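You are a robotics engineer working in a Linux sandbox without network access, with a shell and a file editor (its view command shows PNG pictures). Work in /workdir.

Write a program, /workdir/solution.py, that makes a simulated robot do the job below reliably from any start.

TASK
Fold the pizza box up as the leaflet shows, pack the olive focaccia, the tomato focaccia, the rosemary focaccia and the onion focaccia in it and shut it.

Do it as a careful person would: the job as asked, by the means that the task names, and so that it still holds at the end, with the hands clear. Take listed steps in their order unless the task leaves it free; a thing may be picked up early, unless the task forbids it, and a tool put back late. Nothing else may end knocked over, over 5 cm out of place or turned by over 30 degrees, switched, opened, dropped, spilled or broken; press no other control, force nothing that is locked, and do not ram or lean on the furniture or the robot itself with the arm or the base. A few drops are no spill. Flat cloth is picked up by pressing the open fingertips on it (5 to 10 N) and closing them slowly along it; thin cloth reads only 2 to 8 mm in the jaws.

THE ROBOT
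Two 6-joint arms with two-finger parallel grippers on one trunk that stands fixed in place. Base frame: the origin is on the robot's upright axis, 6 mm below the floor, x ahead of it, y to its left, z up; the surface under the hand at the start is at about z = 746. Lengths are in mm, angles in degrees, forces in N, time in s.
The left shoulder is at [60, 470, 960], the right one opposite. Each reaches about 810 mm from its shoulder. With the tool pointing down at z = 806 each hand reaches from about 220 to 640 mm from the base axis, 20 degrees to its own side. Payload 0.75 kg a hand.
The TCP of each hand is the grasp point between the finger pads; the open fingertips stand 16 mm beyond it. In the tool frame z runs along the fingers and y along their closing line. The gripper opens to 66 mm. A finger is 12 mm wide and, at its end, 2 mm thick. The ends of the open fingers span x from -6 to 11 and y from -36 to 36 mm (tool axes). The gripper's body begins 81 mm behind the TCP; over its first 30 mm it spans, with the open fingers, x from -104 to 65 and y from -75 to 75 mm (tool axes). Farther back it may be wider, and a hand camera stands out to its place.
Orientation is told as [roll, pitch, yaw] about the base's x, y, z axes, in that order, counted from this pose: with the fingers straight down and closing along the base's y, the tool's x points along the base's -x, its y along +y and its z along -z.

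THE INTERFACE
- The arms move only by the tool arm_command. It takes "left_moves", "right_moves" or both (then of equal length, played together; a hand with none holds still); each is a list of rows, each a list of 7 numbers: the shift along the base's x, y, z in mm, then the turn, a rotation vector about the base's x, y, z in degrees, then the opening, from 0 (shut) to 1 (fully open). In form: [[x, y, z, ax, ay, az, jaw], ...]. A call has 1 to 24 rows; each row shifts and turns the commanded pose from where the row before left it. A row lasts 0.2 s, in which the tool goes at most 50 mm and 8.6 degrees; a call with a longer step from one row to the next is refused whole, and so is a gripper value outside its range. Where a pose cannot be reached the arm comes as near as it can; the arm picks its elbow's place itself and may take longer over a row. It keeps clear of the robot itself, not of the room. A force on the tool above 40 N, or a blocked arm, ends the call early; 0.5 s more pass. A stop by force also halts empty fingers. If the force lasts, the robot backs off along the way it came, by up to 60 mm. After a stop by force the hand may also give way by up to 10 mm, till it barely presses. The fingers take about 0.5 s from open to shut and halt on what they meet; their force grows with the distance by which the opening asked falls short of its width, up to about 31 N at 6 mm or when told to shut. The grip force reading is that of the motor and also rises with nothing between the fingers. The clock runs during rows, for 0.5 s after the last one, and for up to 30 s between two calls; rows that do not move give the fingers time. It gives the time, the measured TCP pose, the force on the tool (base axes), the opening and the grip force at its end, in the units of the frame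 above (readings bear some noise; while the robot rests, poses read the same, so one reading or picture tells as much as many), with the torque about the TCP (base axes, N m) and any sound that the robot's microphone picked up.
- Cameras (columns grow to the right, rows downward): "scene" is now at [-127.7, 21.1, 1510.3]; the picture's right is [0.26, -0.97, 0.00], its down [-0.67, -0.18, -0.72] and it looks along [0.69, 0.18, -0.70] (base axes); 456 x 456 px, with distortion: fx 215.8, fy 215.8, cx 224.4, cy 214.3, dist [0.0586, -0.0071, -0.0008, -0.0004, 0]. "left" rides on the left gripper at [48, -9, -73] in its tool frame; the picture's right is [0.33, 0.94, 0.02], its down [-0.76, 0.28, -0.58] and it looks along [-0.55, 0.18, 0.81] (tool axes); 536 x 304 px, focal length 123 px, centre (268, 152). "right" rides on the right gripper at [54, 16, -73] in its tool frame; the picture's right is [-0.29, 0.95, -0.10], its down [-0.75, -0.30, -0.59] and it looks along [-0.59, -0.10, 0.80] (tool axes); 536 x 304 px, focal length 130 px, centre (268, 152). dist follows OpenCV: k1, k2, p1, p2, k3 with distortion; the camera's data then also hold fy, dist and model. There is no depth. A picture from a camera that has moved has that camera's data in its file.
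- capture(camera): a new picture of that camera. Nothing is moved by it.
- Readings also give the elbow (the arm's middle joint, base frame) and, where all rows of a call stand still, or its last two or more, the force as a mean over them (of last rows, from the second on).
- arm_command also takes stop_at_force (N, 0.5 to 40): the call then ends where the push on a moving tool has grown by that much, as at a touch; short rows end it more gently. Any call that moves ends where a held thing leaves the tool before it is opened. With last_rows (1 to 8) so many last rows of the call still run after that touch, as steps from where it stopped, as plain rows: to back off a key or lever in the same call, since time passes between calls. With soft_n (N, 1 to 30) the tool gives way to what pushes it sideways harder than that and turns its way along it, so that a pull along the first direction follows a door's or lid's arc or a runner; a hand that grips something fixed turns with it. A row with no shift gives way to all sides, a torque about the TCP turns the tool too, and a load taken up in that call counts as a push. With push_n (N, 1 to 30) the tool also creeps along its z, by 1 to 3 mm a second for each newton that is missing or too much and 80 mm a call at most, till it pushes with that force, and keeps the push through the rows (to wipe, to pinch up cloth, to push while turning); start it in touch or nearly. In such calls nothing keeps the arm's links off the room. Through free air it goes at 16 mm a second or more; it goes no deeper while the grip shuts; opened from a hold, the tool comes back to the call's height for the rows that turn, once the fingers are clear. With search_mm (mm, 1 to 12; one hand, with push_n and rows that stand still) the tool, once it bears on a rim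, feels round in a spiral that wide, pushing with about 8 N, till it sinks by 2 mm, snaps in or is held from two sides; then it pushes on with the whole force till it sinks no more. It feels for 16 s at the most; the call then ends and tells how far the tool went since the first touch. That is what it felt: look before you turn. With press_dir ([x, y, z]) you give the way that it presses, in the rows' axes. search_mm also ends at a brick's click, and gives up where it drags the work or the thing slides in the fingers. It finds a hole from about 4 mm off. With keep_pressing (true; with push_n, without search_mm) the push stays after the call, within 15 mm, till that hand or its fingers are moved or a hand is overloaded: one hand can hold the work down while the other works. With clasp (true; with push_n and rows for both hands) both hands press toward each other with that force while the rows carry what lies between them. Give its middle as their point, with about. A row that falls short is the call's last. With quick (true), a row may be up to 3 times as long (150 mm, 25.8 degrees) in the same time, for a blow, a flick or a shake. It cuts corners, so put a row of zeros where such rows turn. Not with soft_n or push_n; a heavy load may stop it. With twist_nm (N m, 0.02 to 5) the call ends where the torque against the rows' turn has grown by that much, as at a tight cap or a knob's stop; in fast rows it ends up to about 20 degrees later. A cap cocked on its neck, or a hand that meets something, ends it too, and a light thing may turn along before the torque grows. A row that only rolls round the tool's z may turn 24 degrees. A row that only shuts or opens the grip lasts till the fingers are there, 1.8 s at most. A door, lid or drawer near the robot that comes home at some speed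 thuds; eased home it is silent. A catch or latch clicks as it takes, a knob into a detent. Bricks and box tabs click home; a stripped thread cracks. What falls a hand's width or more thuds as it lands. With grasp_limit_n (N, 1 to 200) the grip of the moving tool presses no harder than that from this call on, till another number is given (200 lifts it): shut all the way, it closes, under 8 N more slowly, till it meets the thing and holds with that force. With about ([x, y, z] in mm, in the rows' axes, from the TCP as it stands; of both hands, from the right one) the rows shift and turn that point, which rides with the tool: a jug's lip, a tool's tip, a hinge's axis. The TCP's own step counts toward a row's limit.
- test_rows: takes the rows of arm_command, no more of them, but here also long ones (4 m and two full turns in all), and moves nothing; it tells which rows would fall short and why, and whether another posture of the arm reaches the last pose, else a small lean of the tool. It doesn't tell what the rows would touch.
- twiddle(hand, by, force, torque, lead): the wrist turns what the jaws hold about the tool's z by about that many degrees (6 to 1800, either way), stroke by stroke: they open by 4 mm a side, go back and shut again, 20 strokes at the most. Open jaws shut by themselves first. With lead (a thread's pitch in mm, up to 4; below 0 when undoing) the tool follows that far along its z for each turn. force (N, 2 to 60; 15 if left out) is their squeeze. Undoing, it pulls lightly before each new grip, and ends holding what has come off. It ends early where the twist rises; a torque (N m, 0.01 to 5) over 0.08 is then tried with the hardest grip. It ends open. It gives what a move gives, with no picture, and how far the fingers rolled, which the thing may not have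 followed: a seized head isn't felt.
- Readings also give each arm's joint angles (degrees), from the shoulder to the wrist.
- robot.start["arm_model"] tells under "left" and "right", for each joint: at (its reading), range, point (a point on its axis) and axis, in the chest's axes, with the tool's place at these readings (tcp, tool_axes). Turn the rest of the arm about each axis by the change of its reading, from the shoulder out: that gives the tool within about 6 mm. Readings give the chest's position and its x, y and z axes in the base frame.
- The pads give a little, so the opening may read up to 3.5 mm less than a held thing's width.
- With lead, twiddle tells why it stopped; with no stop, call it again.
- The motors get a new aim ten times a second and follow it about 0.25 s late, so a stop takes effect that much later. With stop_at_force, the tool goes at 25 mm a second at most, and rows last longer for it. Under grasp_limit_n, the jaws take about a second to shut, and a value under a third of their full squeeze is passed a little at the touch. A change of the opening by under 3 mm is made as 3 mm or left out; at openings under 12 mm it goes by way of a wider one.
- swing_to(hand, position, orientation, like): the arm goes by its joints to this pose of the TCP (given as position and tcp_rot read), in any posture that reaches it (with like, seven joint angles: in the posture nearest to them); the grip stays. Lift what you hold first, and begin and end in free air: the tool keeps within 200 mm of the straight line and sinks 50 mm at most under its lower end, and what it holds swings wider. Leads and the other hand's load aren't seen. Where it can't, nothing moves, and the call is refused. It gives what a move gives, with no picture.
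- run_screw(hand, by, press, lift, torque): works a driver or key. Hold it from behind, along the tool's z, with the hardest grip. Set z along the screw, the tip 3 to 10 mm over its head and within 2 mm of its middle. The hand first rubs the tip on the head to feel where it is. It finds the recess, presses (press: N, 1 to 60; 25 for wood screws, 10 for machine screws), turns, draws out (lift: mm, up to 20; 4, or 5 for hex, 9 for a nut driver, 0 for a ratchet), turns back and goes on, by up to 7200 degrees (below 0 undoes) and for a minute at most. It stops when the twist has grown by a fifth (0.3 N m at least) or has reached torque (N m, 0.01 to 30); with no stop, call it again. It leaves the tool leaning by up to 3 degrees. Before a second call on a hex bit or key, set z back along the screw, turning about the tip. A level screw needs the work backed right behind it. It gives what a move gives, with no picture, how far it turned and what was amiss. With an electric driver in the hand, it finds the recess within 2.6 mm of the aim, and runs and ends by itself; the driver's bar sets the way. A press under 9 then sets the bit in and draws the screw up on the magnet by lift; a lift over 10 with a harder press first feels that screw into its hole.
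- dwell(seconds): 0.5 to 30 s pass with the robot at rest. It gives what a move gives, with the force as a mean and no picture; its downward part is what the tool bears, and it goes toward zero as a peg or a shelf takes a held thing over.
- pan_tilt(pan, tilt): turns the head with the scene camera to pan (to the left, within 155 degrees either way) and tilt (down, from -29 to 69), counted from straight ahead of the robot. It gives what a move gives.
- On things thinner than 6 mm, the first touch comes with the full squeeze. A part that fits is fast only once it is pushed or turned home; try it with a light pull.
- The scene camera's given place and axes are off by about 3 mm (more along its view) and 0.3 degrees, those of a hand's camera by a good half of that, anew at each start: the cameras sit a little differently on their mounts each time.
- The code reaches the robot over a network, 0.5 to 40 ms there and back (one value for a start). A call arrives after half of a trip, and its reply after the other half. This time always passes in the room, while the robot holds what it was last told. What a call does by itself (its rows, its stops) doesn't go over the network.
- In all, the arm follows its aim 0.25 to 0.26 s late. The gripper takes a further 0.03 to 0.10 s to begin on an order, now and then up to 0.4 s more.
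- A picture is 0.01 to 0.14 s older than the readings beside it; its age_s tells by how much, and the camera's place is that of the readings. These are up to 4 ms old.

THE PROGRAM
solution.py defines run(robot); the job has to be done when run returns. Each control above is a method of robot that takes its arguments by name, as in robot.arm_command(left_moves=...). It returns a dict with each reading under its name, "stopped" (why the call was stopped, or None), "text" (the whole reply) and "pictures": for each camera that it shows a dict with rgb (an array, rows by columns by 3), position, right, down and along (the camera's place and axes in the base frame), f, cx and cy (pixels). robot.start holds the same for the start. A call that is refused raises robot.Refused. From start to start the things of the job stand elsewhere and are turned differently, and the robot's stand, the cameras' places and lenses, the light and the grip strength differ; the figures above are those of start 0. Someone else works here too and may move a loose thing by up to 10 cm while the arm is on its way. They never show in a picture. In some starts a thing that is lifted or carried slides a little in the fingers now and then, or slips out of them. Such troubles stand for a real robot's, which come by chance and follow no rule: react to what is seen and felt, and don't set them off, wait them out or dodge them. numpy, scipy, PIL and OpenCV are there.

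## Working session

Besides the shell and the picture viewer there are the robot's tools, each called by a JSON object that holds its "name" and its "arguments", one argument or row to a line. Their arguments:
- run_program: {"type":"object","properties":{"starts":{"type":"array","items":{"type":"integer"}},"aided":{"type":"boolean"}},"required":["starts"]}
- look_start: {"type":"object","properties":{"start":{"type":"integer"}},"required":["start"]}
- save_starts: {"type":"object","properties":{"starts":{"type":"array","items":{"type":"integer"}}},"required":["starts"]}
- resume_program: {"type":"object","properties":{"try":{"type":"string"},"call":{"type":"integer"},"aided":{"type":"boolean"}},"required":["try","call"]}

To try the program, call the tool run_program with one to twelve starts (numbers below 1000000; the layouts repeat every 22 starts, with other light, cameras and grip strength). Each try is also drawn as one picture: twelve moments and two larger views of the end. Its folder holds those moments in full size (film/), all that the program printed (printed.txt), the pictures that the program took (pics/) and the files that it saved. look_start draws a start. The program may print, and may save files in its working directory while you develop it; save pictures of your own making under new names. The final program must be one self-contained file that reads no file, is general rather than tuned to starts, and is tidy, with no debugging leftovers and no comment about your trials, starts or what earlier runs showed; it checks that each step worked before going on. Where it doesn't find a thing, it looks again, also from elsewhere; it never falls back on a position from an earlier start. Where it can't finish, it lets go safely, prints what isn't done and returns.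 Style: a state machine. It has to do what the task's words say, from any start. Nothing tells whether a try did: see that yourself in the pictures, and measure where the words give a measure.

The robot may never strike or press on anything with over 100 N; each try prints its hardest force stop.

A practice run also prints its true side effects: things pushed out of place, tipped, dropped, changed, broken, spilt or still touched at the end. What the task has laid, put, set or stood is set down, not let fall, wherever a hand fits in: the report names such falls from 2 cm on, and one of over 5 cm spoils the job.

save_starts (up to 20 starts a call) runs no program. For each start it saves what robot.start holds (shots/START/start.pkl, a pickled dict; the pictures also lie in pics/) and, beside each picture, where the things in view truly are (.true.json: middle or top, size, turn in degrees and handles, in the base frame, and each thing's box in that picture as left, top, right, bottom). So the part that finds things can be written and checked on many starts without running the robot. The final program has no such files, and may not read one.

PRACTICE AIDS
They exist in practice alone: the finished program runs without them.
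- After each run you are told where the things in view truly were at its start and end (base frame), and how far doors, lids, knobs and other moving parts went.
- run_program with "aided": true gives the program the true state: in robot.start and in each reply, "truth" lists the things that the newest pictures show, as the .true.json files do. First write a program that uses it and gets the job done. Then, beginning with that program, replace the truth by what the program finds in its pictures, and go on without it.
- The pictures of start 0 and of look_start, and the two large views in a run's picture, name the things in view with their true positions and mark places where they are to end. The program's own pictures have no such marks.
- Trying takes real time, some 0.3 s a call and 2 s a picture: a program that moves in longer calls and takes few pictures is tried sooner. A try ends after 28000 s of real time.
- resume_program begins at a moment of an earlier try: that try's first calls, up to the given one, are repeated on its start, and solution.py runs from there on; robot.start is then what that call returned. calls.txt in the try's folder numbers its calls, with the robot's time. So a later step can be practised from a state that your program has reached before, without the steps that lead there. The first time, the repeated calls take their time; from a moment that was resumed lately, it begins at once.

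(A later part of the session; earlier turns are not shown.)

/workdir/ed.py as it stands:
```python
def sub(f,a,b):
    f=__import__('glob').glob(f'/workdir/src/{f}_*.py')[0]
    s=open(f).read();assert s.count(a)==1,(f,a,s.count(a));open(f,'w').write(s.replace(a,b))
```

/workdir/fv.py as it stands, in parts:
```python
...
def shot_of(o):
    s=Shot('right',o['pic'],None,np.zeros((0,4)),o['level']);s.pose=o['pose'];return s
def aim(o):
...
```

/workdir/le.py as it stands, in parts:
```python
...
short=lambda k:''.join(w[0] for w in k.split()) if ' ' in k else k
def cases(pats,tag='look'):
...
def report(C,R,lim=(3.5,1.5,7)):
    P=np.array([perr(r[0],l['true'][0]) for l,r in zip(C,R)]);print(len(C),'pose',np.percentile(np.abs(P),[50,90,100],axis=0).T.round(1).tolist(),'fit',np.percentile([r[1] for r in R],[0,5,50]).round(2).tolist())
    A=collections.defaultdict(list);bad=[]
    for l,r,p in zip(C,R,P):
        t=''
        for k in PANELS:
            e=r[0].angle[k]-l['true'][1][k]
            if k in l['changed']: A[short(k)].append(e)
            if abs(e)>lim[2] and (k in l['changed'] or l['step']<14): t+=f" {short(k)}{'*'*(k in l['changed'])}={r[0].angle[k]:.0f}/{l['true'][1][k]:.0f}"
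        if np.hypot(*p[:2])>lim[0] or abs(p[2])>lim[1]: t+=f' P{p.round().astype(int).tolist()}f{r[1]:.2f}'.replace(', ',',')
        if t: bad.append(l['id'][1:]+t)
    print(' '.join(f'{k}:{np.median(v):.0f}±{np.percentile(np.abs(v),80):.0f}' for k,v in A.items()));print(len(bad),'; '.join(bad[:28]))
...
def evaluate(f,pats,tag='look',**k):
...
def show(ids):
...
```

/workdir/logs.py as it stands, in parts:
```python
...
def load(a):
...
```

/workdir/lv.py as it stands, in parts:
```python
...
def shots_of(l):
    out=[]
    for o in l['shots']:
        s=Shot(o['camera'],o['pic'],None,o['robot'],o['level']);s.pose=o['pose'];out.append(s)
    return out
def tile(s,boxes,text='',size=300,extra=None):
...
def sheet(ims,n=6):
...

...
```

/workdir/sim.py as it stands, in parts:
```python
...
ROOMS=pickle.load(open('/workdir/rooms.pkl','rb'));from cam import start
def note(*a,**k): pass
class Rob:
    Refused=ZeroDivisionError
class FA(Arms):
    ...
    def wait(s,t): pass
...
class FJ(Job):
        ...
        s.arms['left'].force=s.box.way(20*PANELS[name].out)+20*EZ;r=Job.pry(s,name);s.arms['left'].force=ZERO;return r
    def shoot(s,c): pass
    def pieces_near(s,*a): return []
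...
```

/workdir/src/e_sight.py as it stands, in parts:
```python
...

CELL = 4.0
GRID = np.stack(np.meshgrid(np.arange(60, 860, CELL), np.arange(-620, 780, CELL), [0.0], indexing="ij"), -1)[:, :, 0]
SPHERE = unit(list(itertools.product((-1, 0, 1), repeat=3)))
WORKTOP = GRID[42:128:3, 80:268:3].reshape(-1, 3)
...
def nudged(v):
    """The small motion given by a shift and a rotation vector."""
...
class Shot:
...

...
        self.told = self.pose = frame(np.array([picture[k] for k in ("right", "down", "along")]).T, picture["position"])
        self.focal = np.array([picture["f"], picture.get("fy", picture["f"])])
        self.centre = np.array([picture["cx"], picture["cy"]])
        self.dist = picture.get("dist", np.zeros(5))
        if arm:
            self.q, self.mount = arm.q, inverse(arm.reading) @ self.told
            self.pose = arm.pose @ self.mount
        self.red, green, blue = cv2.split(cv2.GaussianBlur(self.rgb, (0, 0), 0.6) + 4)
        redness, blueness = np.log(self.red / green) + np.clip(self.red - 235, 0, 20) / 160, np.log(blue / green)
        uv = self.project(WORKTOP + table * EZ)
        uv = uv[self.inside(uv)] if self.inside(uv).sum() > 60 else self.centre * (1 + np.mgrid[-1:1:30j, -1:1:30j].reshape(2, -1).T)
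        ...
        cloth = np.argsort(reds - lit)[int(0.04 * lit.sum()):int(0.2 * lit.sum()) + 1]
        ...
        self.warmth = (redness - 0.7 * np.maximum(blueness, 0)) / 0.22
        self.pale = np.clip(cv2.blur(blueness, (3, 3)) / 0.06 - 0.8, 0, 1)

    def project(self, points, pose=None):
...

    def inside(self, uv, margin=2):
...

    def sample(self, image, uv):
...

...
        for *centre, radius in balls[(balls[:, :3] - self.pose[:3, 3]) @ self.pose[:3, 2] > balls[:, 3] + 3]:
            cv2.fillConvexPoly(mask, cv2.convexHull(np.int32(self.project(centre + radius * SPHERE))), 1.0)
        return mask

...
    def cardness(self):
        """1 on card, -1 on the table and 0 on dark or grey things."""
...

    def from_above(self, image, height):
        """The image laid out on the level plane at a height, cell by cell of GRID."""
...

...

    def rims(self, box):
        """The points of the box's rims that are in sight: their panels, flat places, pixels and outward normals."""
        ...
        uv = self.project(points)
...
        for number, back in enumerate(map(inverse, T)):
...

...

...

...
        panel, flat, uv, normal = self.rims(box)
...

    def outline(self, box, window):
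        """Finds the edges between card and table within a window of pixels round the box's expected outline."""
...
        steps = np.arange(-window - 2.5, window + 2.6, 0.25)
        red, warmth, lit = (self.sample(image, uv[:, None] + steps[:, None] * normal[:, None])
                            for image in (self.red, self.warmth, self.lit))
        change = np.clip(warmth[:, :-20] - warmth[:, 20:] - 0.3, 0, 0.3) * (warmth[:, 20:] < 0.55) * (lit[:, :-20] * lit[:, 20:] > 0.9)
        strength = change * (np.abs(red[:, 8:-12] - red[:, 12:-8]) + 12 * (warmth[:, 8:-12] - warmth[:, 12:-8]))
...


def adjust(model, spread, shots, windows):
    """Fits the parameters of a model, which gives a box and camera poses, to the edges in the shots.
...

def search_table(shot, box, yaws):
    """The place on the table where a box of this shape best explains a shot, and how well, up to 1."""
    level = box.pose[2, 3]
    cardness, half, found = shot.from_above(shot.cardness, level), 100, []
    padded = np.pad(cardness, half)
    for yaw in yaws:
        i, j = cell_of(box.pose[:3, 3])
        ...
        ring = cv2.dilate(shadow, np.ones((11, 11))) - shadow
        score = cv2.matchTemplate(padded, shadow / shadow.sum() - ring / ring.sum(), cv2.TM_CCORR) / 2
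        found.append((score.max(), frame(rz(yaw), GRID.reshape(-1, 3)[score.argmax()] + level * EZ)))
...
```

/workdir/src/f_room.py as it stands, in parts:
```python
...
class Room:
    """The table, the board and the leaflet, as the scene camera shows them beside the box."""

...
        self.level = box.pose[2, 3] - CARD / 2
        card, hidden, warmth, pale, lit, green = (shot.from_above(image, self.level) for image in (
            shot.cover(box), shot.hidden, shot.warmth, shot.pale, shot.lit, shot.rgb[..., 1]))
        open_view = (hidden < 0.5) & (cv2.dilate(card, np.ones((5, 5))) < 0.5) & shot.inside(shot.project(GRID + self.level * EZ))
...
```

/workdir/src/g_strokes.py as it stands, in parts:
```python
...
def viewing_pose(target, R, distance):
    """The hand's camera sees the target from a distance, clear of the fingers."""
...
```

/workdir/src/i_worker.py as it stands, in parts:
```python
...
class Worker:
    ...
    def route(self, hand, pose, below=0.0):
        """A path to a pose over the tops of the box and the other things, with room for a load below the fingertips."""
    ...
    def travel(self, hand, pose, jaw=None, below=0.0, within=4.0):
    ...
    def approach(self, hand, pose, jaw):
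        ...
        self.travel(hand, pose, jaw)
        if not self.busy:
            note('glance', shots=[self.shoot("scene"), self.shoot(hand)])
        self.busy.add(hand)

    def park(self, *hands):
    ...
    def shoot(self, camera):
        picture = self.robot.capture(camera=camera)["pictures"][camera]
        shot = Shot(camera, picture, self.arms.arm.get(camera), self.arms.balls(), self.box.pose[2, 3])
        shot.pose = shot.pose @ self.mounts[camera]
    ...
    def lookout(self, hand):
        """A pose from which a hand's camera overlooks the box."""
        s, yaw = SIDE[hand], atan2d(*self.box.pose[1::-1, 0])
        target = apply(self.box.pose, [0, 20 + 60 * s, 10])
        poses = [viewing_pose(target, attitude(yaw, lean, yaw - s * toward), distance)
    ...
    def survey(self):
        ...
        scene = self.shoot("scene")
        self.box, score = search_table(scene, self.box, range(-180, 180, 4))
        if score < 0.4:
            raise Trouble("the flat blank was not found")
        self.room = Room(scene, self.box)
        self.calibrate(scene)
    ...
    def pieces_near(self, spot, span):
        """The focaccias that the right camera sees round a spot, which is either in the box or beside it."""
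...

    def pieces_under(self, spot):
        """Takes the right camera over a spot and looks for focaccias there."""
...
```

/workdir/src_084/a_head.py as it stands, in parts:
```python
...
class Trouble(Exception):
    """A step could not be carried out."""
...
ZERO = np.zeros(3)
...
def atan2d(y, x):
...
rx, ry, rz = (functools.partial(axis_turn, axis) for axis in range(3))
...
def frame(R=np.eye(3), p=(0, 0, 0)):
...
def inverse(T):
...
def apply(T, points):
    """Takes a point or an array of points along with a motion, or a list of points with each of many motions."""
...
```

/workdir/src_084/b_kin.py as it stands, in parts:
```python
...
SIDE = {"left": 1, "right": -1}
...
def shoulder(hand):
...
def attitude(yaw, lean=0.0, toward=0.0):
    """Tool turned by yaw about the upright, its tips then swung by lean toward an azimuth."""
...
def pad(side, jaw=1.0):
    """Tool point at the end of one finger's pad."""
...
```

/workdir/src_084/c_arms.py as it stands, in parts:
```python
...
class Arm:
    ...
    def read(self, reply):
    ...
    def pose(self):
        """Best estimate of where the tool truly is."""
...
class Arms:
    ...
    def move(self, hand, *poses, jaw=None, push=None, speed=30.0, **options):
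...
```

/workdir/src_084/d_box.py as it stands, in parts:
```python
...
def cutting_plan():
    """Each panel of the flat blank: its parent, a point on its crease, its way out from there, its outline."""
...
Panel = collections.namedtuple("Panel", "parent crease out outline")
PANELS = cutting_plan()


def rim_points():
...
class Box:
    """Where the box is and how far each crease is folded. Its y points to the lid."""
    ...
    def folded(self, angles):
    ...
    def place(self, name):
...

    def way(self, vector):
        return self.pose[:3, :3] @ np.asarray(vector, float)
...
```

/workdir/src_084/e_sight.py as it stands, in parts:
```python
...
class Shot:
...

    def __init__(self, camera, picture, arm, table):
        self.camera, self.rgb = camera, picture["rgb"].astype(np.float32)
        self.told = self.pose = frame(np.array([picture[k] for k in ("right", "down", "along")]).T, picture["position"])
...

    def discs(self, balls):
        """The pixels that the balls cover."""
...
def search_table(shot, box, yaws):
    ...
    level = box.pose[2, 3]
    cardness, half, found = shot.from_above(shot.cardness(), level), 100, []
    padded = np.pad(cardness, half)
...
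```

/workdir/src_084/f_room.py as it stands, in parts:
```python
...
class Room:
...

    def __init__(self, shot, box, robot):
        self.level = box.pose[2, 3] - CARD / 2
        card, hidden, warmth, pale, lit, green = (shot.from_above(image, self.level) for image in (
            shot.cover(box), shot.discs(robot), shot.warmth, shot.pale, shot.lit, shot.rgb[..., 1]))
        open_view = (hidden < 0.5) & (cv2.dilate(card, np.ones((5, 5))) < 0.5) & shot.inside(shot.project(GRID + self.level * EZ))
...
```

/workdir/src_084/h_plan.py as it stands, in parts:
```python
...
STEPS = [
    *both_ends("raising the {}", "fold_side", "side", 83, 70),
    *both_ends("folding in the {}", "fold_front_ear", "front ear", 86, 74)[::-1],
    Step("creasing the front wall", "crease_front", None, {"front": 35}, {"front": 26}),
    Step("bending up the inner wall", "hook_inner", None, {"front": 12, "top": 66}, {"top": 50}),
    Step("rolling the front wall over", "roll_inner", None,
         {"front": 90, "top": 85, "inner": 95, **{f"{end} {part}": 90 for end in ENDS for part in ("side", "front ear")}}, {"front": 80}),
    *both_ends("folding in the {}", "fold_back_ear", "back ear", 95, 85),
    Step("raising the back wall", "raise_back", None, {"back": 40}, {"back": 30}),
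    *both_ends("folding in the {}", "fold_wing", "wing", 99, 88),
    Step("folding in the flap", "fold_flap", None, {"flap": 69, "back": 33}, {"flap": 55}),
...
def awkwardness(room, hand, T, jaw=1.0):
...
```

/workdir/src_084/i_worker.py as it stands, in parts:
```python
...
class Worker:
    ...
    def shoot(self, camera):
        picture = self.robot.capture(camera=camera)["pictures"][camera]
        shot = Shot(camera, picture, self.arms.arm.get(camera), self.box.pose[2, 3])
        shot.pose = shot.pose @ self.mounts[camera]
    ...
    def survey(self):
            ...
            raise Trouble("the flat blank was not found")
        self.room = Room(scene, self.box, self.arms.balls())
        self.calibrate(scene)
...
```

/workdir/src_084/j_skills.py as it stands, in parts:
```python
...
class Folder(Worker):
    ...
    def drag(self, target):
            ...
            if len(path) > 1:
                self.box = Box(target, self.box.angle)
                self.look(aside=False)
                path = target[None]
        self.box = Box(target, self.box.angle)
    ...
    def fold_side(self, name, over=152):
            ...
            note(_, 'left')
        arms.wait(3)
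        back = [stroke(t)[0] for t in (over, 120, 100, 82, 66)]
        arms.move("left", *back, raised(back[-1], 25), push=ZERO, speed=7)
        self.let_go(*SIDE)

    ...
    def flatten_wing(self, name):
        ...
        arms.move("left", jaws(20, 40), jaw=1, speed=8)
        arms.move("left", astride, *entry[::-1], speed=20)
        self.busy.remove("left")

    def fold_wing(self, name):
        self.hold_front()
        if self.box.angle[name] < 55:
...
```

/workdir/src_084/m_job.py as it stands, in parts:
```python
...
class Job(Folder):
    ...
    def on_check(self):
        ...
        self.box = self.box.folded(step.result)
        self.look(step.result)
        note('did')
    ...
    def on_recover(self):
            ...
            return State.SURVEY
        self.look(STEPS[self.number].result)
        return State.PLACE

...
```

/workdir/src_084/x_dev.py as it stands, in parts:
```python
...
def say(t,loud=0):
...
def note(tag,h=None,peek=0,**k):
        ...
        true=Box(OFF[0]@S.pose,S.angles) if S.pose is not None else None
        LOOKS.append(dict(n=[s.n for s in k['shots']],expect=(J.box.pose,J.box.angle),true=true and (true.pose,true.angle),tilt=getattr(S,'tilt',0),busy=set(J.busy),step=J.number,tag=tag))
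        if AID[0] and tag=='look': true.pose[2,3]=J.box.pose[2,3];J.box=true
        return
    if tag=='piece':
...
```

View /workdir/pics/m.png

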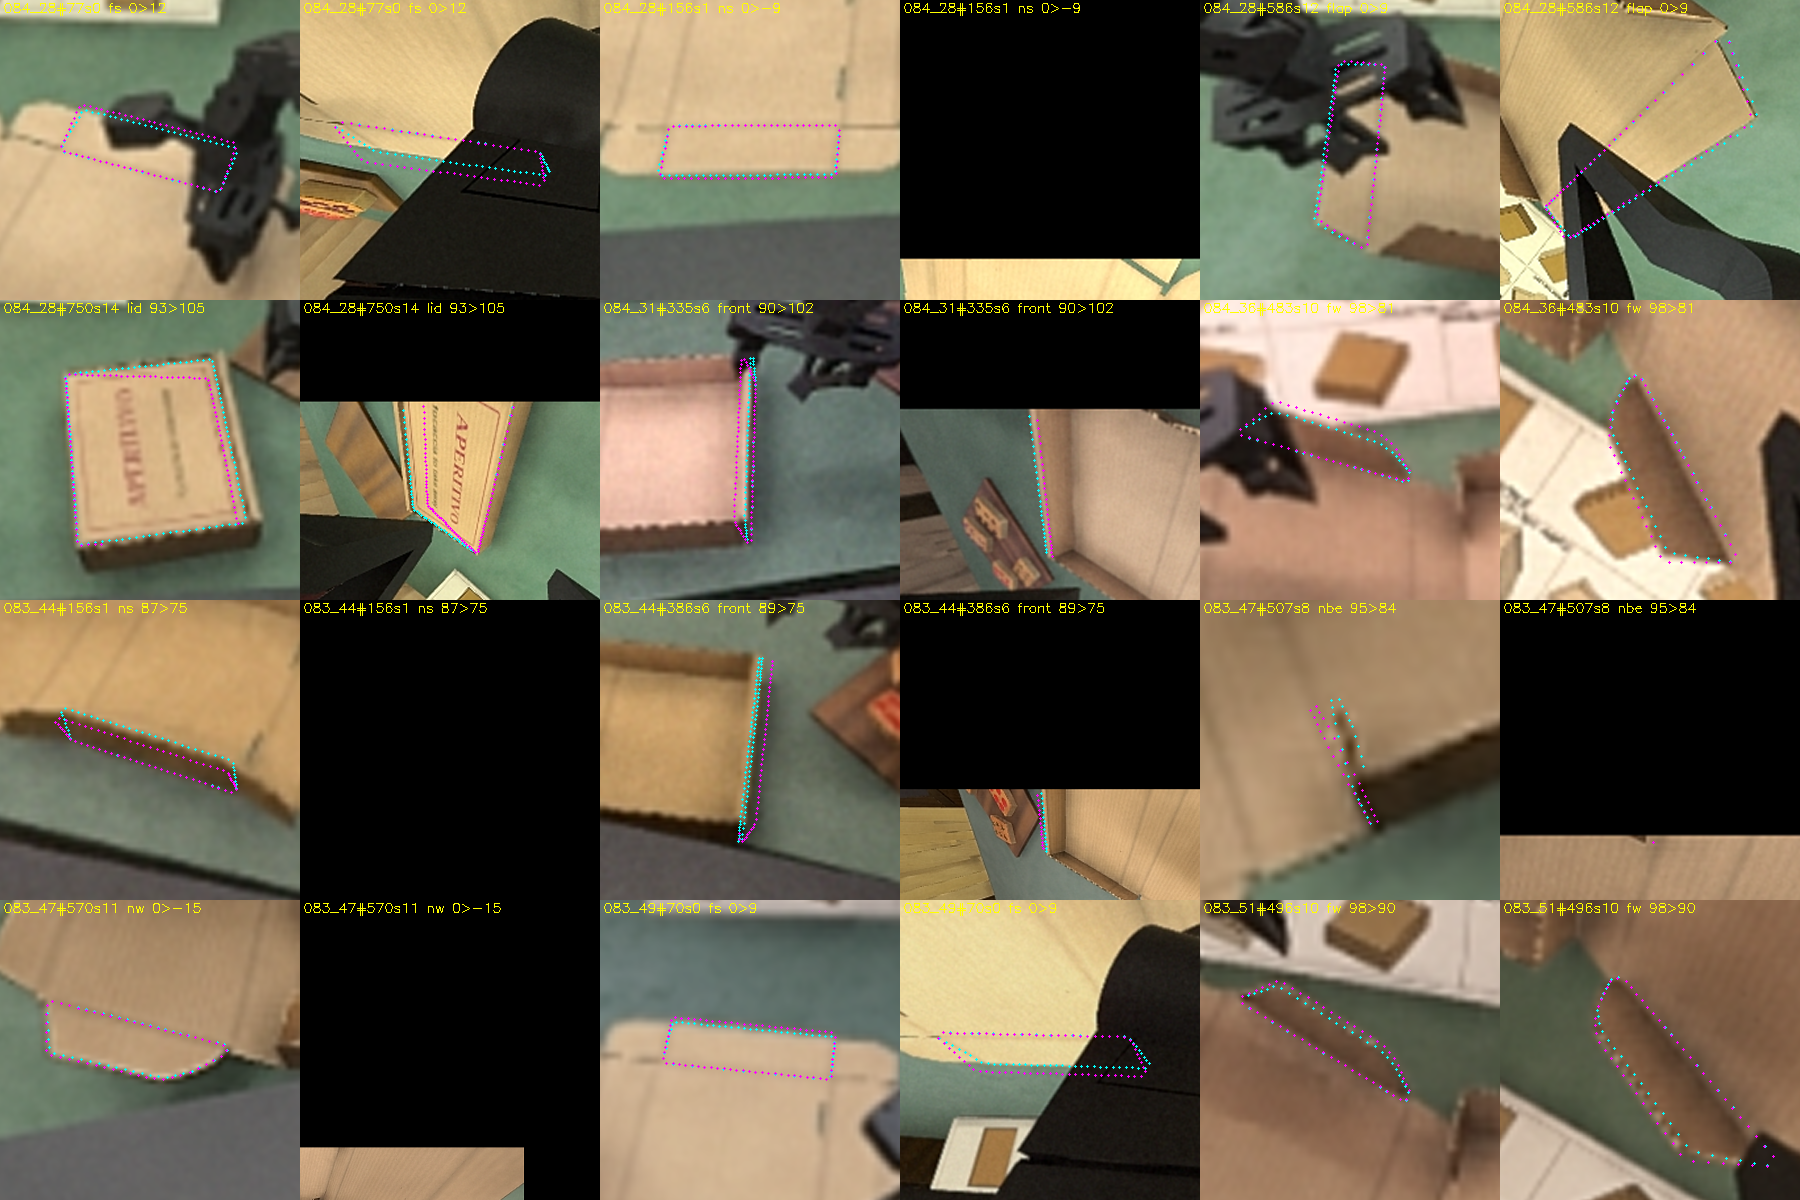

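```bash
cd /workdir && python3 - <<'E'
from ed import sub
sub('e','''def __init__(self, camera, picture, arm, table):
        self.camera, self.rgb = camera, picture["rgb"].astype(np.float32)''','''def __init__(self, camera, picture, arm, robot, table):
        self.camera, self.robot, self.rgb = camera, robot, picture["rgb"].astype(np.float32)''')
sub('e','''        self.pale = np.clip(cv2.blur(blueness, (3, 3)) / 0.06 - 0.8, 0, 1)
''','''        self.pale = np.clip(cv2.blur(blueness, (3, 3)) / 0.06 - 0.8, 0, 1)
''')
sub('e','''    def cardness(self):
        """1 on card, -1 on the table and 0 on dark or grey things."""
        return np.clip(2.5 * self.warmth - 1.25, -1, 1) * self.lit * (1 - self.pale)
''','''    @functools.cached_property
    def hidden(self):
        """The pixels that the robot's arms cover."""
        mask, balls = np.zeros(self.red.shape, np.float32), self.robot
        for *centre, radius in balls[(balls[:, :3] - self.pose[:3, 3]) @ self.pose[:3, 2] > balls[:, 3] + 3]:
            cv2.fillConvexPoly(mask, cv2.convexHull(np.int32(self.project(centre + radius * SPHERE))), 1.0)
        return mask

    @functools.cached_property
    def cardness(self):
        """1 on card, -1 on the table and 0 on dark or grey things."""
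        return np.clip(2.5 * self.warmth - 1.25, self.hidden - 1, 1) * self.lit * (1 - self.pale)
''')
s=open('src/e_sight.py').read();a=s.index('    def discs');b=s.index('    def rims');open('src/e_sight.py','w').write(s[:a]+s[b:])
sub('e','''seen = self.inside(uv) & ((points - eye) @ self.pose[:3, 2] > 25)''','''seen = self.inside(uv) & ((points - eye) @ self.pose[:3, 2] > 25) & (self.sample(self.hidden, uv) < 0.5)''')
sub('e','''    def outline(self, box, window):
        """Finds the edges between card and table within a window of pixels round the box's expected outline."""
        panel, flat, uv, normal = self.rims(box)
        cover = self.cover(box)
        outer = sum(self.sample(cover, uv + d * normal) for d in (2.2, 3.5)) < 0.3
        panel, flat, uv, normal = panel[outer], flat[outer], uv[outer], normal[outer]
''','''    def outer_rims(self, box):
        rims, cover = self.rims(box), self.cover(box)
        outer = sum(self.sample(cover, rims[2] + d * rims[3]) for d in (2.2, 3.5)) < 0.3
        return [part[outer] for part in rims]

    def contrasts(self, box):
        """Along the outline of a box, 1 where card lies within and the table without, and 0 where both look alike."""
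        _, _, uv, normal = self.outer_rims(box)
        return (self.sample(self.cardness, uv - 1.8 * normal) - self.sample(self.cardness, uv + 1.8 * normal)) / 2

    def evidence(self, box):
        """How strongly the picture speaks for a box: by edges under its rims, and by card under its panels."""
        panel, flat, uv, normal = self.rims(box)
        across = np.log(self.sample(self.red, uv[:, None] + np.arange(-3, 4)[:, None] * normal[:, None]) + 8)
        slope = np.abs(across[:, 2:] - across[:, :-2])
        edge = (slope[:, 1:4].mean(1) + slope[:, 2] - slope[:, 0] - slope[:, 4]) / (slope.max(1) + 0.08)
        edge = edge * (self.sample(self.cardness, uv - 1.5 * normal) >= 0) * (PANEL_AT_CREASE(panel, flat))
        scale = np.linalg.norm(box.pose[:3, 3] - self.pose[:3, 3]) / self.focal[0]
        return np.array([edge.sum(), (PANEL_AT_CREASE(panel, flat)).sum(), scale * (self.cover(box) * self.cardness).sum()])

    def outline(self, box, window):
        """Finds the edges between card and table within a window of pixels round the box's expected outline."""
        panel, flat, uv, normal = self.outer_rims(box)
''')
sub('e','shot.from_above(shot.cardness(), level)','shot.from_above(shot.cardness, level)')
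sub('f','def __init__(self, shot, box, robot):','def __init__(self, shot, box):')
sub('f','shot.discs(robot)','shot.hidden')
s=open('src/i_worker.py').read().replace('Room(scene, self.box, self.arms.balls())','Room(scene, self.box)').replace('self.arms.arm.get(camera), self.box.pose[2, 3])','self.arms.arm.get(camera), self.arms.balls(), self.box.pose[2, 3])');open('src/i_worker.py','w').write(s)
s=open('lv.py').read().replace("None,o['level']);s.pose=o['pose'];s.robot=o['robot']","None,o['robot'],o['level']);s.pose=o['pose']")+'''
_CR=np.array([p.crease for p in PANELS.values()]);_OUT=np.array([p.out for p in PANELS.values()])
def PANEL_AT_CREASE(panel,flat): return ((flat-_CR[panel])*_OUT[panel]).sum(1)>1
''';open('lv.py','w').write(s)
s=open('fv.py').read().replace("None,o['level']","None,np.zeros((0,4)),o['level']");open('fv.py','w').write(s)
E
cat > t.py <<'E'
from le import *
def scan(l):
    shots=[s for s in shots_of(l) if s.camera not in l['busy']];B=Box(*l['true']);res={}
    st=STEPS[l['step']]
    for name in ({6:['front'],14:['lid']}.get(l['step'],st.result)):
        angs=np.arange(0 if 'ear' not in name else -15,125,3.)
        res[name]=(B.angle[name],angs,np.array([sum(s.evidence(B.folded({name:a})) for s in shots) for a in angs]))
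    return l['id'],res
if __name__=='__main__':
    C=[l for l in cases(['084','083']) if len(l['busy'])<2]
    with mp.Pool(2) as p: R=p.map(scan,C,4)
    pickle.dump(R,open('/tmp/scan.pkl','wb'))
E
cat > t2.py <<'E'
from le import *
R=pickle.load(open('/tmp/scan.pkl','rb'))
for w in ([1,0,0],[1,-.15,0],[1,-.15,.01],[1,-.15,.03],[1,-.15,.06],[1,-.3,.03]):
    A=collections.defaultdict(list);bad=[]
    for i,r in R:
        for n,(t,a,sc) in r.items():
            v=sc@w;A[short(n)].append(a[v.argmax()]-t)
            if abs(a[v.argmax()]-t)>7: bad.append(f'{i[1:6]}{short(n)}{t:.0f}>{a[v.argmax()]:.0f}:{v.max()-v[abs(a-t)<3].max():.0f}')
    print(w,' '.join(f'{k}:{np.median(np.abs(v)):.0f}' for k,v in A.items()),len(bad),' '.join(bad[:14]))
E
python3 t.py; python3 t2.py
```

```text
[1, 0, 0] fs:0 ns:3 nfe:2 ffe:1 front:1 top:2 fbe:1 nbe:1 back:1 fw:3 nw:5 flap:6 lid:0 23 84_28nbe78>3:1 84_28flap0>12:11 84_28flap69>81:7 84_31fw98>108:9 84_43front11>27:1 84_43nw101>57:6 83_44nfe-15>96:4 83_44front10>24:11 83_44fw78>60:2 83_47front11>21:47 83_47top61>75:20 83_47nbe95>81:8 83_47nw0>-12:4 83_47flap69>96:20
[1, -0.15, 0] fs:0 ns:3 nfe:2 ffe:1 front:1 top:2 fbe:1 nbe:1 back:1 fw:3 nw:5 flap:6 lid:0 24 84_28nbe78>3:1 84_28flap0>12:11 84_28flap69>81:5 84_31fw98>108:9 84_43front11>27:2 84_43nw101>57:8 83_44nfe-15>96:1 83_44nfe82>0:1 83_44front10>24:10 83_44fw78>60:2 83_47front11>21:47 83_47top61>75:21 83_47nbe95>81:7 83_47nw0>-12:4
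[1, -0.15, 0.01] fs:0 ns:3 nfe:1 ffe:1 front:1 top:1 fbe:1 nbe:1 back:1 fw:3 nw:5 flap:3 lid:0 15 84_28nbe78>3:1 84_28flap0>12:17 84_31fw98>108:6 84_36fw98>90:5 83_44nfe82>0:1 83_47front11>21:21 83_47top61>75:3 83_47nbe95>81:7 83_47nw0>-15:4 83_49ns86>78:26 83_51nfe80>3:0 83_51fw98>87:28 83_51nw101>57:8 83_59nfe89>3:8
[1, -0.15, 0.03] fs:0 ns:3 nfe:1 ffe:1 front:1 top:1 fbe:1 nbe:1 back:1 fw:3 nw:5 flap:2 lid:0 14 84_28nbe78>3:1 84_28nbe78>3:0 84_28flap0>12:29 84_36fw98>90:9 83_44nfe82>0:1 83_47nbe95>81:7 83_47nw0>-15:6 83_49ns86>78:26 83_51nfe80>3:0 83_51fw98>90:31 83_51nw101>57:9 83_59nfe89>3:8 83_59front89>81:10 83_59fw97>60:5
[1, -0.15, 0.06] fs:0 ns:3 nfe:1 ffe:1 front:1 top:1 fbe:1 nbe:1 back:1 fw:4 nw:5 flap:1 lid:0 17 84_28nbe78>3:1 84_28nbe78>3:1 84_28fw97>69:9 84_28flap0>12:46 84_28lid93>48:142 84_36fw0>33:5 84_36fw98>90:14 83_44nfe82>0:1 83_47nbe95>81:7 83_47nw0>-15:8 83_49fs0>102:40 83_49ns86>78:26 83_51nfe80>3:0 83_51fw98>90:37
[1, -0.3, 0.03] fs:0 ns:3 nfe:2 ffe:1 front:1 top:1 fbe:1 nbe:1 back:1 fw:3 nw:5 flap:2 lid:0 16 84_28nbe78>3:1 84_28nbe78>3:2 84_28flap0>12:29 84_28lid93>48:3 84_36fw98>90:9 83_44nfe82>0:3 83_47nfe86>3:0 83_47nbe95>81:7 83_47nw0>-15:6 83_49ns86>78:25 83_51nfe80>3:1 83_51fw98>90:31 83_51nw101>57:9 83_59nfe89>3:9
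```

```bash
cd /workdir && python3 - <<'E'
from ed import sub
sub('d','''PANELS = cutting_plan()
''','''PANELS = cutting_plan()
CREASES, OUTS = (np.array([panel[k] for panel in PANELS.values()]) for k in (1, 2))
''')
sub('d','''    def way(self, vector):''','''    def springy(self):
        """The panels that may have given way since they were folded."""
        if self.angle["inner"] < 60:
            return [name for name in ("far side", "near side", "front", "top") if self.angle[name] > 5]
        return ["back", "lid"] * bool(self.angle["back"] > 5)

    def yaw(self):
        return atan2d(*self.pose[1::-1, 0])

    def way(self, vector):''')
sub('e','''        edge = edge * (self.sample(self.cardness, uv - 1.5 * normal) >= 0) * (PANEL_AT_CREASE(panel, flat))
        scale = np.linalg.norm(box.pose[:3, 3] - self.pose[:3, 3]) / self.focal[0]
        return np.array([edge.sum(), (PANEL_AT_CREASE(panel, flat)).sum(), scale * (self.cover(box) * self.cardness).sum()])
''','''        edge = edge * (self.sample(self.cardness, uv - 1.5 * normal) >= 0) - 0.15
        off_crease = ((flat - CREASES[panel]) * OUTS[panel]).sum(1) > 1
        pixel_size = np.linalg.norm((box.pose - self.pose)[:3, 3]) / self.focal[0]
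        return edge[off_crease].sum() + 0.025 * pixel_size * (self.cover(box) * self.cardness).sum()
''')
s=open('src/e_sight.py').read().rstrip()+'''


def fit_outline(box, shots, windows, loose):
    """Fits the place of a box and the angles of its loose panels to its outline in the shots."""
    eyes = [shot.pose for shot in shots]

    def model(x):
        moved = Box(box.pose @ frame(rz(x[2]), [*x[:2], 0]), box.angle)
        return (moved.folded({name: box.angle[name] + change for name, change in zip(loose, x[3:])}),
                [eye @ nudged(error) for eye, error in zip(eyes, x[3 + len(loose):].reshape(-1, 6))])

    doubts = [np.repeat([0.5, 0.03] if shot.camera == "scene" else [1.5, 0.4], 3) for shot in shots]
    spread = np.concatenate([[12, 12, 5], [1.5 if name == "lid" else 3 for name in loose], *doubts])
    return model(adjust(model, spread, shots, windows)[0])[0]


def likeliest(box, shots, options, expected, trust):
    """The box folded by the one of several sets of angles that the shots and what is expected speak for."""
    def odds(angles):
        surprise = sum(min(trust, ((angle - expected.angle[name]) / 4) ** 2) for name, angle in angles.items())
        return sum(shot.evidence(box.folded(angles)) for shot in shots) - surprise

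    return box.folded(max(options, key=odds))


def measure(expected, shots, doubtful, trust):
    """The box that some shots show, and how well it matches them, up to 1. The last shot is the scene camera's.

    Doubtful panels may be at any angle; for each, one is given that is likely if the expected one is wrong."""
    eyes, found = [shot.pose for shot in shots], []
    for box in (expected, search_table(shots[-1], expected, expected.yaw() + np.arange(-32, 33, 4))[0]):
        if found and np.abs(box.balls() - found[0][0].balls()).max() < 14:
            break
        for shot, eye in zip(shots, eyes):
            shot.pose = eye
        for windows in ((14, 8), (8, 4))[:1 + bool(doubtful)]:
            box = fit_outline(box, shots, windows, ())
            between = [{name: s * a + (1 - s) * box.angle[name] for name, a in doubtful.items()} for s in np.linspace(0, 1, 8)]
            box = likeliest(box, shots, between, expected, trust) if len(doubtful) > 1 else box
            for name in doubtful:
                box = likeliest(box, shots, [{name: a} for a in range(0, 115, 3)], expected, trust)
        box = fit_outline(box, shots, (8, 4, 2), box.springy())
        for name in box.springy():
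            if "side" in name:
                box = likeliest(box, shots, [{name: box.angle[name] + a} for a in range(-14, 15, 2)], box, 5)
        found.append((box, np.concatenate([[0]] + [shot.contrasts(box) for shot in shots]).mean()))
    return max(found, key=lambda option: option[1])
'''
open('src/e_sight.py','w').write(s)
E
cat > t.py <<'E'
from le import *
def f(l):
    B=Box(*l['expect']);S=[s for s in shots_of(l) if s.camera not in l['busy'] or len(l['busy'])>1];S=S[1:]+S[:1] if S[0].camera=='scene' else S
    st=STEPS[l['step']];check=all(B.angle[k]==v for k,v in st.result.items())
    return measure(B,S,({k:0 for k in st.least} if check else st.result) if l['changed'] else {},12 if check else 3)
if __name__=='__main__': evaluate(f,sys.argv[1:])
E
python3 t.py 084; python3 t.py 083 082
```

```text
1.1s 89 pose [[0.6, 1.6, 389.0], [0.5, 1.4, 210.6], [0.2, 0.5, 17.5]] fit [0.26, 0.58, 0.7]
fs:-0±2 ns:-1±4 nfe:2±4 ffe:0±3 front:1±2 top:1±3 inner:-2±2 fbe:1±1 nbe:0±5 back:0±1 fw:2±3 nw:-1±2 flap:-0±3 lid:-0±2
9 84_28#77s0 P[389,211,17]f0.26; 84_28#200s1 nfe=0/-13 nbe=0/-14; 84_28#470s8 nbe*=96/78; 84_31#161s1 nfe=0/-8 nbe=0/-9; 84_31#335s6 front*=78/90; 84_36#483s10 P[8,3,0]f0.62; 84_43#197s1 nfe=0/-12 nbe=0/-12; 84_43#250s3 ffe*=78/85; 84_43#668s14 P[-4,-1,0]f0.70
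1.0s 221 pose [[0.9, 3.7, 43.4], [0.6, 2.3, 365.4], [0.2, 0.6, 3.5]] fit [0.36, 0.48, 0.66]
fs:1±2 ns:-4±7 nfe:0±8 ffe:0±2 front:-1±2 top:2±4 inner:-2±2 fbe:0±2 nbe:3±5 back:0±1 fw:-0±4 nw:-2±4 flap:-1±5 lid:2±8
57 83_44#156s1 nfe=0/-15 nbe=0/-16; 83_44#201s2 nfe*=90/82; 83_44#335s6 ns=77/85 P[4,0,0]f0.61; 83_44#496s9 P[-3,-2,-1]f0.74; 83_44#521s10 P[-5,-2,-1]f0.70; 83_44#553s10 P[-5,-1,-1]f0.72; 83_44#594s12 P[-3,-7,1]f0.67; 83_47#190s1 nfe=0/-10 nbe=0/-11; 83_47#375s5 P[-2,-4,0]f0.49; 83_47#452s6 P[-1,4,0]f0.77; 83_47#720s13 fbe=97/89; 83_49#247s1 ns*=78/86 nfe=0/-11 nbe=0/-11; 83_49#353s4 ns=76/85; 83_49#402s5 ns=77/84; 83_49#422s6 ns=77/84; 83_51#186s1 nfe=0/-14 nbe=0/-14; 83_51#328s5 ns=76/84 P[4,0,1]f0.58; 83_51#496s10 P[5,4,0]f0.73; 83_51#570s12 P[7,-1,3]f0.57; 83_59#217s1 nfe=0/-14 nbe=0/-14; 83_59#263s2 nfe*=81/89; 83_59#475s6 front*=78/89; 83_59#513s7 P[4,1,0]f0.70; 83_59#830s14 lid*=102/93 P[-43,-365,4]f0.73; 82_22#224s1 ns*=81/104 nbe=0/-8; 82_22#240s2 ns=105/83; 82_22#258s2 nfe*=75/-11; 82_22#299s3 ns=76/84
```

```bash
cd /workdir && python3 - <<'E'
from t import *
import io,contextlib
with contextlib.redirect_stdout(io.StringIO()): evaluate(f,['084_3','084_43','083_51','084_28'])
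show('84_36#483 84_43#668 83_51#496 83_51#570 84_31#335 84_28#77')
E
```

```text
(no output)
```

View /workdir/pics/m.png

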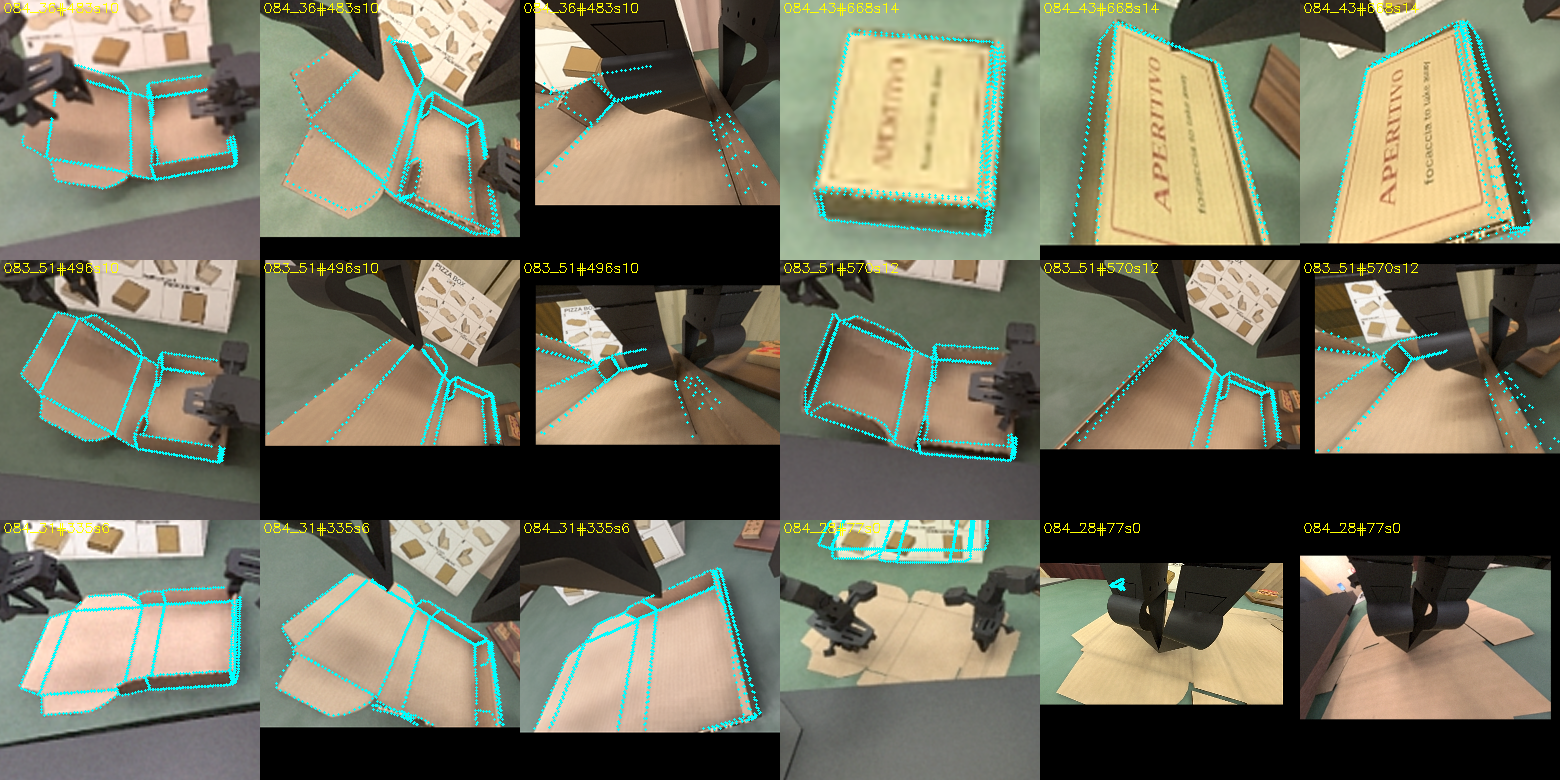

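```bash
cd /workdir && python3 - <<'E'
from ed import sub
sub('e','[0.5, 0.03] if','[2.5, 0.03] if')
sub('e','[1.5, 0.4], 3)','[1.2, 0.3], 3)')
sub('e','''def search_table(shot, box, yaws):
    """The place on the table where a box of this shape best explains a shot, and how well, up to 1."""''','''def search_table(shot, box, yaws, radius):
    """The place within a radius where a box of this shape best explains a shot, and how well, up to 1."""''')
sub('e','''    padded = np.pad(cardness, half)
''','''    padded, near = np.pad(cardness, half), np.linalg.norm((GRID - box.pose[:3, 3])[..., :2], axis=-1) < radius
''')
sub('e','score = cv2.matchTemplate','score = near * cv2.matchTemplate')
sub('e','np.arange(-32, 33, 4))[0]','np.arange(-32, 33, 4), 130)[0]')
sub('i','range(-180, 180, 4))','range(-180, 180, 4), 400)')
sub('h','''for part in ("side", "front ear")}}, {"front": 80}),''','''for part in ("side", "front ear")}}, {}),''')
s=open('le.py').read().replace("and (k in l['changed'] or l['step']<14)","and (k in l['changed'] or l['step']<14) and l['true'][1][k]>-5");open('le.py','w').write(s)
E
python3 t.py 084; python3 t.py 083 082
```

```text
1.1s 89 pose [[0.8, 2.0, 6.1], [0.8, 1.9, 3.0], [0.2, 0.4, 0.6]] fit [0.48, 0.58, 0.71]
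fs:-0±2 ns:-1±4 nfe:2±4 ffe:0±3 front:1±1 top:2±3 inner:-2±2 fbe:1±1 nbe:0±5 back:0±2 fw:1±3 nw:-2±3 flap:-1±3 lid:0±1
8 84_28#321s5 ns=77/84; 84_28#470s8 nbe*=96/78; 84_28#609s12 P[2,-3,0]f0.73; 84_36#147s1 fs=69/83; 84_36#211s1 ns*=77/84; 84_36#483s10 P[6,1,0]f0.59; 84_43#322s5 ns=77/85; 84_43#668s14 P[-5,-1,0]f0.72
1.0s 221 pose [[0.9, 2.4, 8.8], [0.6, 1.9, 24.4], [0.2, 0.5, 3.2]] fit [0.38, 0.49, 0.65]
fs:1±2 ns:-3±7 nfe:0±8 ffe:0±2 front:1±1 top:2±4 inner:-1±2 fbe:0±2 nbe:3±5 back:0±2 fw:-0±4 nw:-2±4 flap:-1±3 lid:-3±3
38 83_44#201s2 nfe*=90/82; 83_44#319s5 ns=77/85; 83_44#335s6 ns=77/85; 83_44#521s10 P[-3,-1,-1]f0.71; 83_47#375s5 P[-3,-5,0]f0.51; 83_47#570s11 P[-2,3,0]f0.56; 83_47#720s13 fbe=97/89; 83_49#247s1 ns*=78/86; 83_49#353s4 ns=76/85; 83_49#422s6 ns=77/84; 83_51#302s5 ns=76/84; 83_51#328s5 ns=76/84; 83_51#496s10 P[1,4,0]f0.74; 83_51#570s12 P[5,-1,2]f0.56; 83_59#263s2 nfe*=81/89; 83_59#333s4 P[2,3,0]f0.63; 82_22#224s1 ns*=82/104; 82_22#240s2 ns=105/83; 82_22#299s3 ns=75/84; 82_22#343s4 ns=65/77; 82_22#374s4 ns=65/77 P[5,-1,0]f0.60; 82_22#391s5 P[4,10,-3]f0.39; 82_22#414s5 top*=49/62 P[3,8,-3]f0.40; 82_22#429s6 ns=69/77 P[3,8,-3]f0.38; 82_22#476s6 front*=3/52 ffe*=0/88 ns*=73/83 nfe*=42/92 P[3,24,-2]f0.48; 82_22#853s13 P[-1,5,0]f0.41; 82_23#175s1 ns*=69/78; 82_23#193s2 ns=66/78
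```

```bash
cd /workdir && python3 - <<'E'
from ed import sub
s=open('src/i_worker.py').read();a=s.index('    def pieces_under')
s=s[:a]+'''    def hover(self, spot, hands):
        """Takes the camera of the handiest of some hands over a spot; returns that hand."""
        views = []
        for hand, lean in itertools.product(hands, (-8, -2, 4, 10, 16, 22)):
            out = atan2d(*(spot - shoulder(hand))[1::-1])
            pose = viewing_pose(spot, attitude(out, lean, out), 225)
            views.append((awkwardness(self.room, hand, pose) + lean / 4, hand, pose))
        _, hand, pose = min(views, key=lambda view: view[0])
        self.travel(hand, pose, 1, within=10)
        return hand

    def pieces_under(self, spot):
        self.hover(spot, ["right"])
        return self.pieces_near(spot, 280)

    def glance(self, hands, doubtful=None):
        """Measures the box from where the cameras are; where they do not tell, it is as expected."""
        shots = [self.shoot(camera) for camera in (*hands, "scene")]
        box, match = measure(self.box, shots, doubtful or {}, 3)
        note('glance', shots=shots, box=box, match=match, doubtful=doubtful or {}, trust=3)
        return box if match > GOOD_MATCH else self.box

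    def look(self, doubtful=None, trust=3):
        """Measures the box with the cameras of the free hands, after a close look at a doubtful panel."""
        free, doubtful = [hand for hand in SIDE if hand not in self.busy], doubtful or {}
        for _ in range(2):
            spots = [apply(self.box.place(name), PANELS[name].outline.mean(0)) for name in doubtful]
            shots = [self.shoot(self.hover(spot, free)) for spot in spots[:1]]
            for hand in sorted(free, key=lambda hand: hand not in [shot.camera for shot in shots]):
                self.arms.move(hand, *self.route(hand, self.lookout(hand)), jaw=1, push=ZERO)
            shots += [self.shoot(camera) for camera in (*free, "scene")]
            box, match = measure(self.box, shots, doubtful, trust)
            note('look', shots=shots, box=box, match=match, doubtful=doubtful, trust=trust)
            if match > GOOD_MATCH:
                self.box = box
                return
            self.park(*free)
            self.box = search_table(self.shoot("scene"), self.box, self.box.yaw() + np.arange(-88, 90, 4), 170)[0]
        raise Trouble("the box was not recognised")
'''
open('src/i_worker.py','w').write(s)
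sub('i','''        if not self.busy:
            note('glance', shots=[self.shoot("scene"), self.shoot(hand)])
''','''        if not self.busy and np.abs(self.glance([hand]).balls() - self.box.balls()).max() > 20:
            raise Trouble("the box has been moved")
''')
sub('i','''s, yaw = SIDE[hand], atan2d(*self.box.pose[1::-1, 0])
        target = apply(self.box.pose, [0, 20 + 60 * s, 10])''','''s, yaw = SIDE[hand], self.box.yaw()
        target = apply(self.box.pose, [-25, 20 + 60 * s, 10])''')
sub('e','CELL = 4.0\n','CELL = 4.0\nGOOD_MATCH = 0.33\n')
sub('j','''                self.box = Box(target, self.box.angle)
                self.look(aside=False)
''','''                self.box = Box(target, self.box.angle)
                self.box = self.glance(SIDE)
''')
sub('m','self.look(step.result)','self.look(dict.fromkeys(step.least, 0), trust=12)')
sub('m','''        self.look(STEPS[self.number].result)
''','''        self.box = self.glance(SIDE, STEPS[self.number].result)
        self.look(STEPS[self.number].result)
''')
sub('x','''tag=tag))
        if AID[0] and tag=='look': true.pose[2,3]=J.box.pose[2,3];J.box=true
''','''tag=tag,doubtful=k['doubtful'],trust=k['trust'],est=(k['box'].pose,k['box'].angle)))
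        B=k['box'];t=f"#{S.n} {tag} m{k['match']:.2f} "
        if true:
            E=inverse(true.pose)@B.pose;t+=f"e{E[:2,3]}{atan2d(E[1,0],E[0,0]):.1f} "+' '.join(f'{short(n)}={B.angle[n]:.0f}/{true.angle[n]:.0f}' for n in PANELS if abs(B.angle[n]-true.angle[n])>6 and true.angle[n]>-5)
            if AID[0]: true.pose[2,3]=J.box.pose[2,3];B.pose,B.angle=true.pose,true.angle
        else: t+=f"{B.pose[:2,3]}{B.yaw():.0f} "+' '.join(f'{short(n)}={B.angle[n]:.0f}' for n in [*k['doubtful'],*B.springy()])
        say(t)
''')
sub('x','AID=[1]','AID=[0]')
sub('j','''        arms.wait(3)
        note('flat', 'left', peek=1)
''','''        arms.wait(3)
        note('flat', 'left', peek=1)
        flat = arms["left"].width < 14
''')
sub('j','''        arms.move("left", astride, *entry[::-1], speed=20)
        self.busy.remove("left")
''','''        arms.move("left", astride, *entry[::-1], speed=20)
        self.busy.remove("left")
        if not flat:
            raise Trouble(f"the {name} did not fold flat")
''')
sub('h','"wing", 99, 88','"wing", 99, 80')
sub('h','"side", 83, 70','"side", 83, 67')
s=open('sim.py').read().replace("    def shoot(s,c): pass","    def shoot(s,c): return type('S',(),dict(camera=c))").replace("def note(*a,**k): pass","def note(*a,**k): pass\ndef measure(b,*a): return b,1");open('sim.py','w').write(s)
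E
python3 - <<'E'
from t import *
evaluate(lambda l:measure(Box(*l['expect']),shots_of(l)[::-1],{},3),['084','083_4','082_22'],'glance',lim=(7,2.5,20))
E
python3 sim.py 0 3 14 15
```

```text
0.5s 155 pose [[0.8, 2.5, 18.8], [0.9, 2.7, 16.3], [0.3, 0.6, 4.1]] fit [0.24, 0.41, 0.58]
nfe:11±11
5 83_44#638s13 P[19,1,4]f0.36; 83_44#732s13 P[11,-1,1]f0.44; 82_22#380s5 P[5,5,-1]f0.36; 82_22#397s5 P[0,16,-4]f0.24; 82_22#434s6 P[12,0,-4]f0.27
0: 12 (420,224,-12) 9 (380,238,24) 6[2]<Rq5-0:fold_ear> (340,196,-36) 11[3]<Rroom5:fold_ear> (400,224,-6) 6 2 (310,154,6) 42[6]<Rq5-1:roll_inner Rjump-104:roll_inner> 8[7]<Rbody3:hold_front> (370,126,-6) 10 10 11 10 10 (310,112,0) 29[13]<Rfar8:travel Rq24:pack> (390,196,-6) 3
3: (300,168,0) 5 (420,196,6) 6 7 (330,28,-30) 14 (390,196,0) 12 2 (350,98,-12) 5[6]<Rjump-35:roll_inner> 4 4 (330,42,-6) 2 2 5 2 2 (380,98,0) 1
14: (300,168,0) 1 (420,112,0) 2 2 6[3]<Rq54:fold_ear> 2 1 (390,14,0) 0 0 0 8 1 0 0 7 4
15: (300,168,0) 1 (410,238,-6) 23 (390,98,0) 12 (390,98,0) 13 (390,98,0) 8 (370,84,-6) 2 6 4 10 (340,70,0) 1 3 (380,0,0) 1 1 2 (380,98,0) 2[14]<Rroom4:shut_lid>
```

```bash
cd /workdir && cat > t2.py <<'E'
from le import *
ims=[]
for i in sys.argv[1:]:
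    l=[l for t in('look','glance') for l in cases(['0'+i.split('#')[0]],t) if l['id'][1:].startswith(i+'s')][0];T=Box(*l['true'])
    for s in shots_of(l)[-3:]:
        ims.append(tile(s,[T,T],l['id'],260));s.rgb=np.stack([127+127*s.cardness,127+127*s.cardness,255*s.hidden],-1);ims.append(tile(s,[T],'',260))
sheet(ims)
E
python3 t2.py 82_22#391 82_22#853 83_47#375
```

```text
(no output)
```

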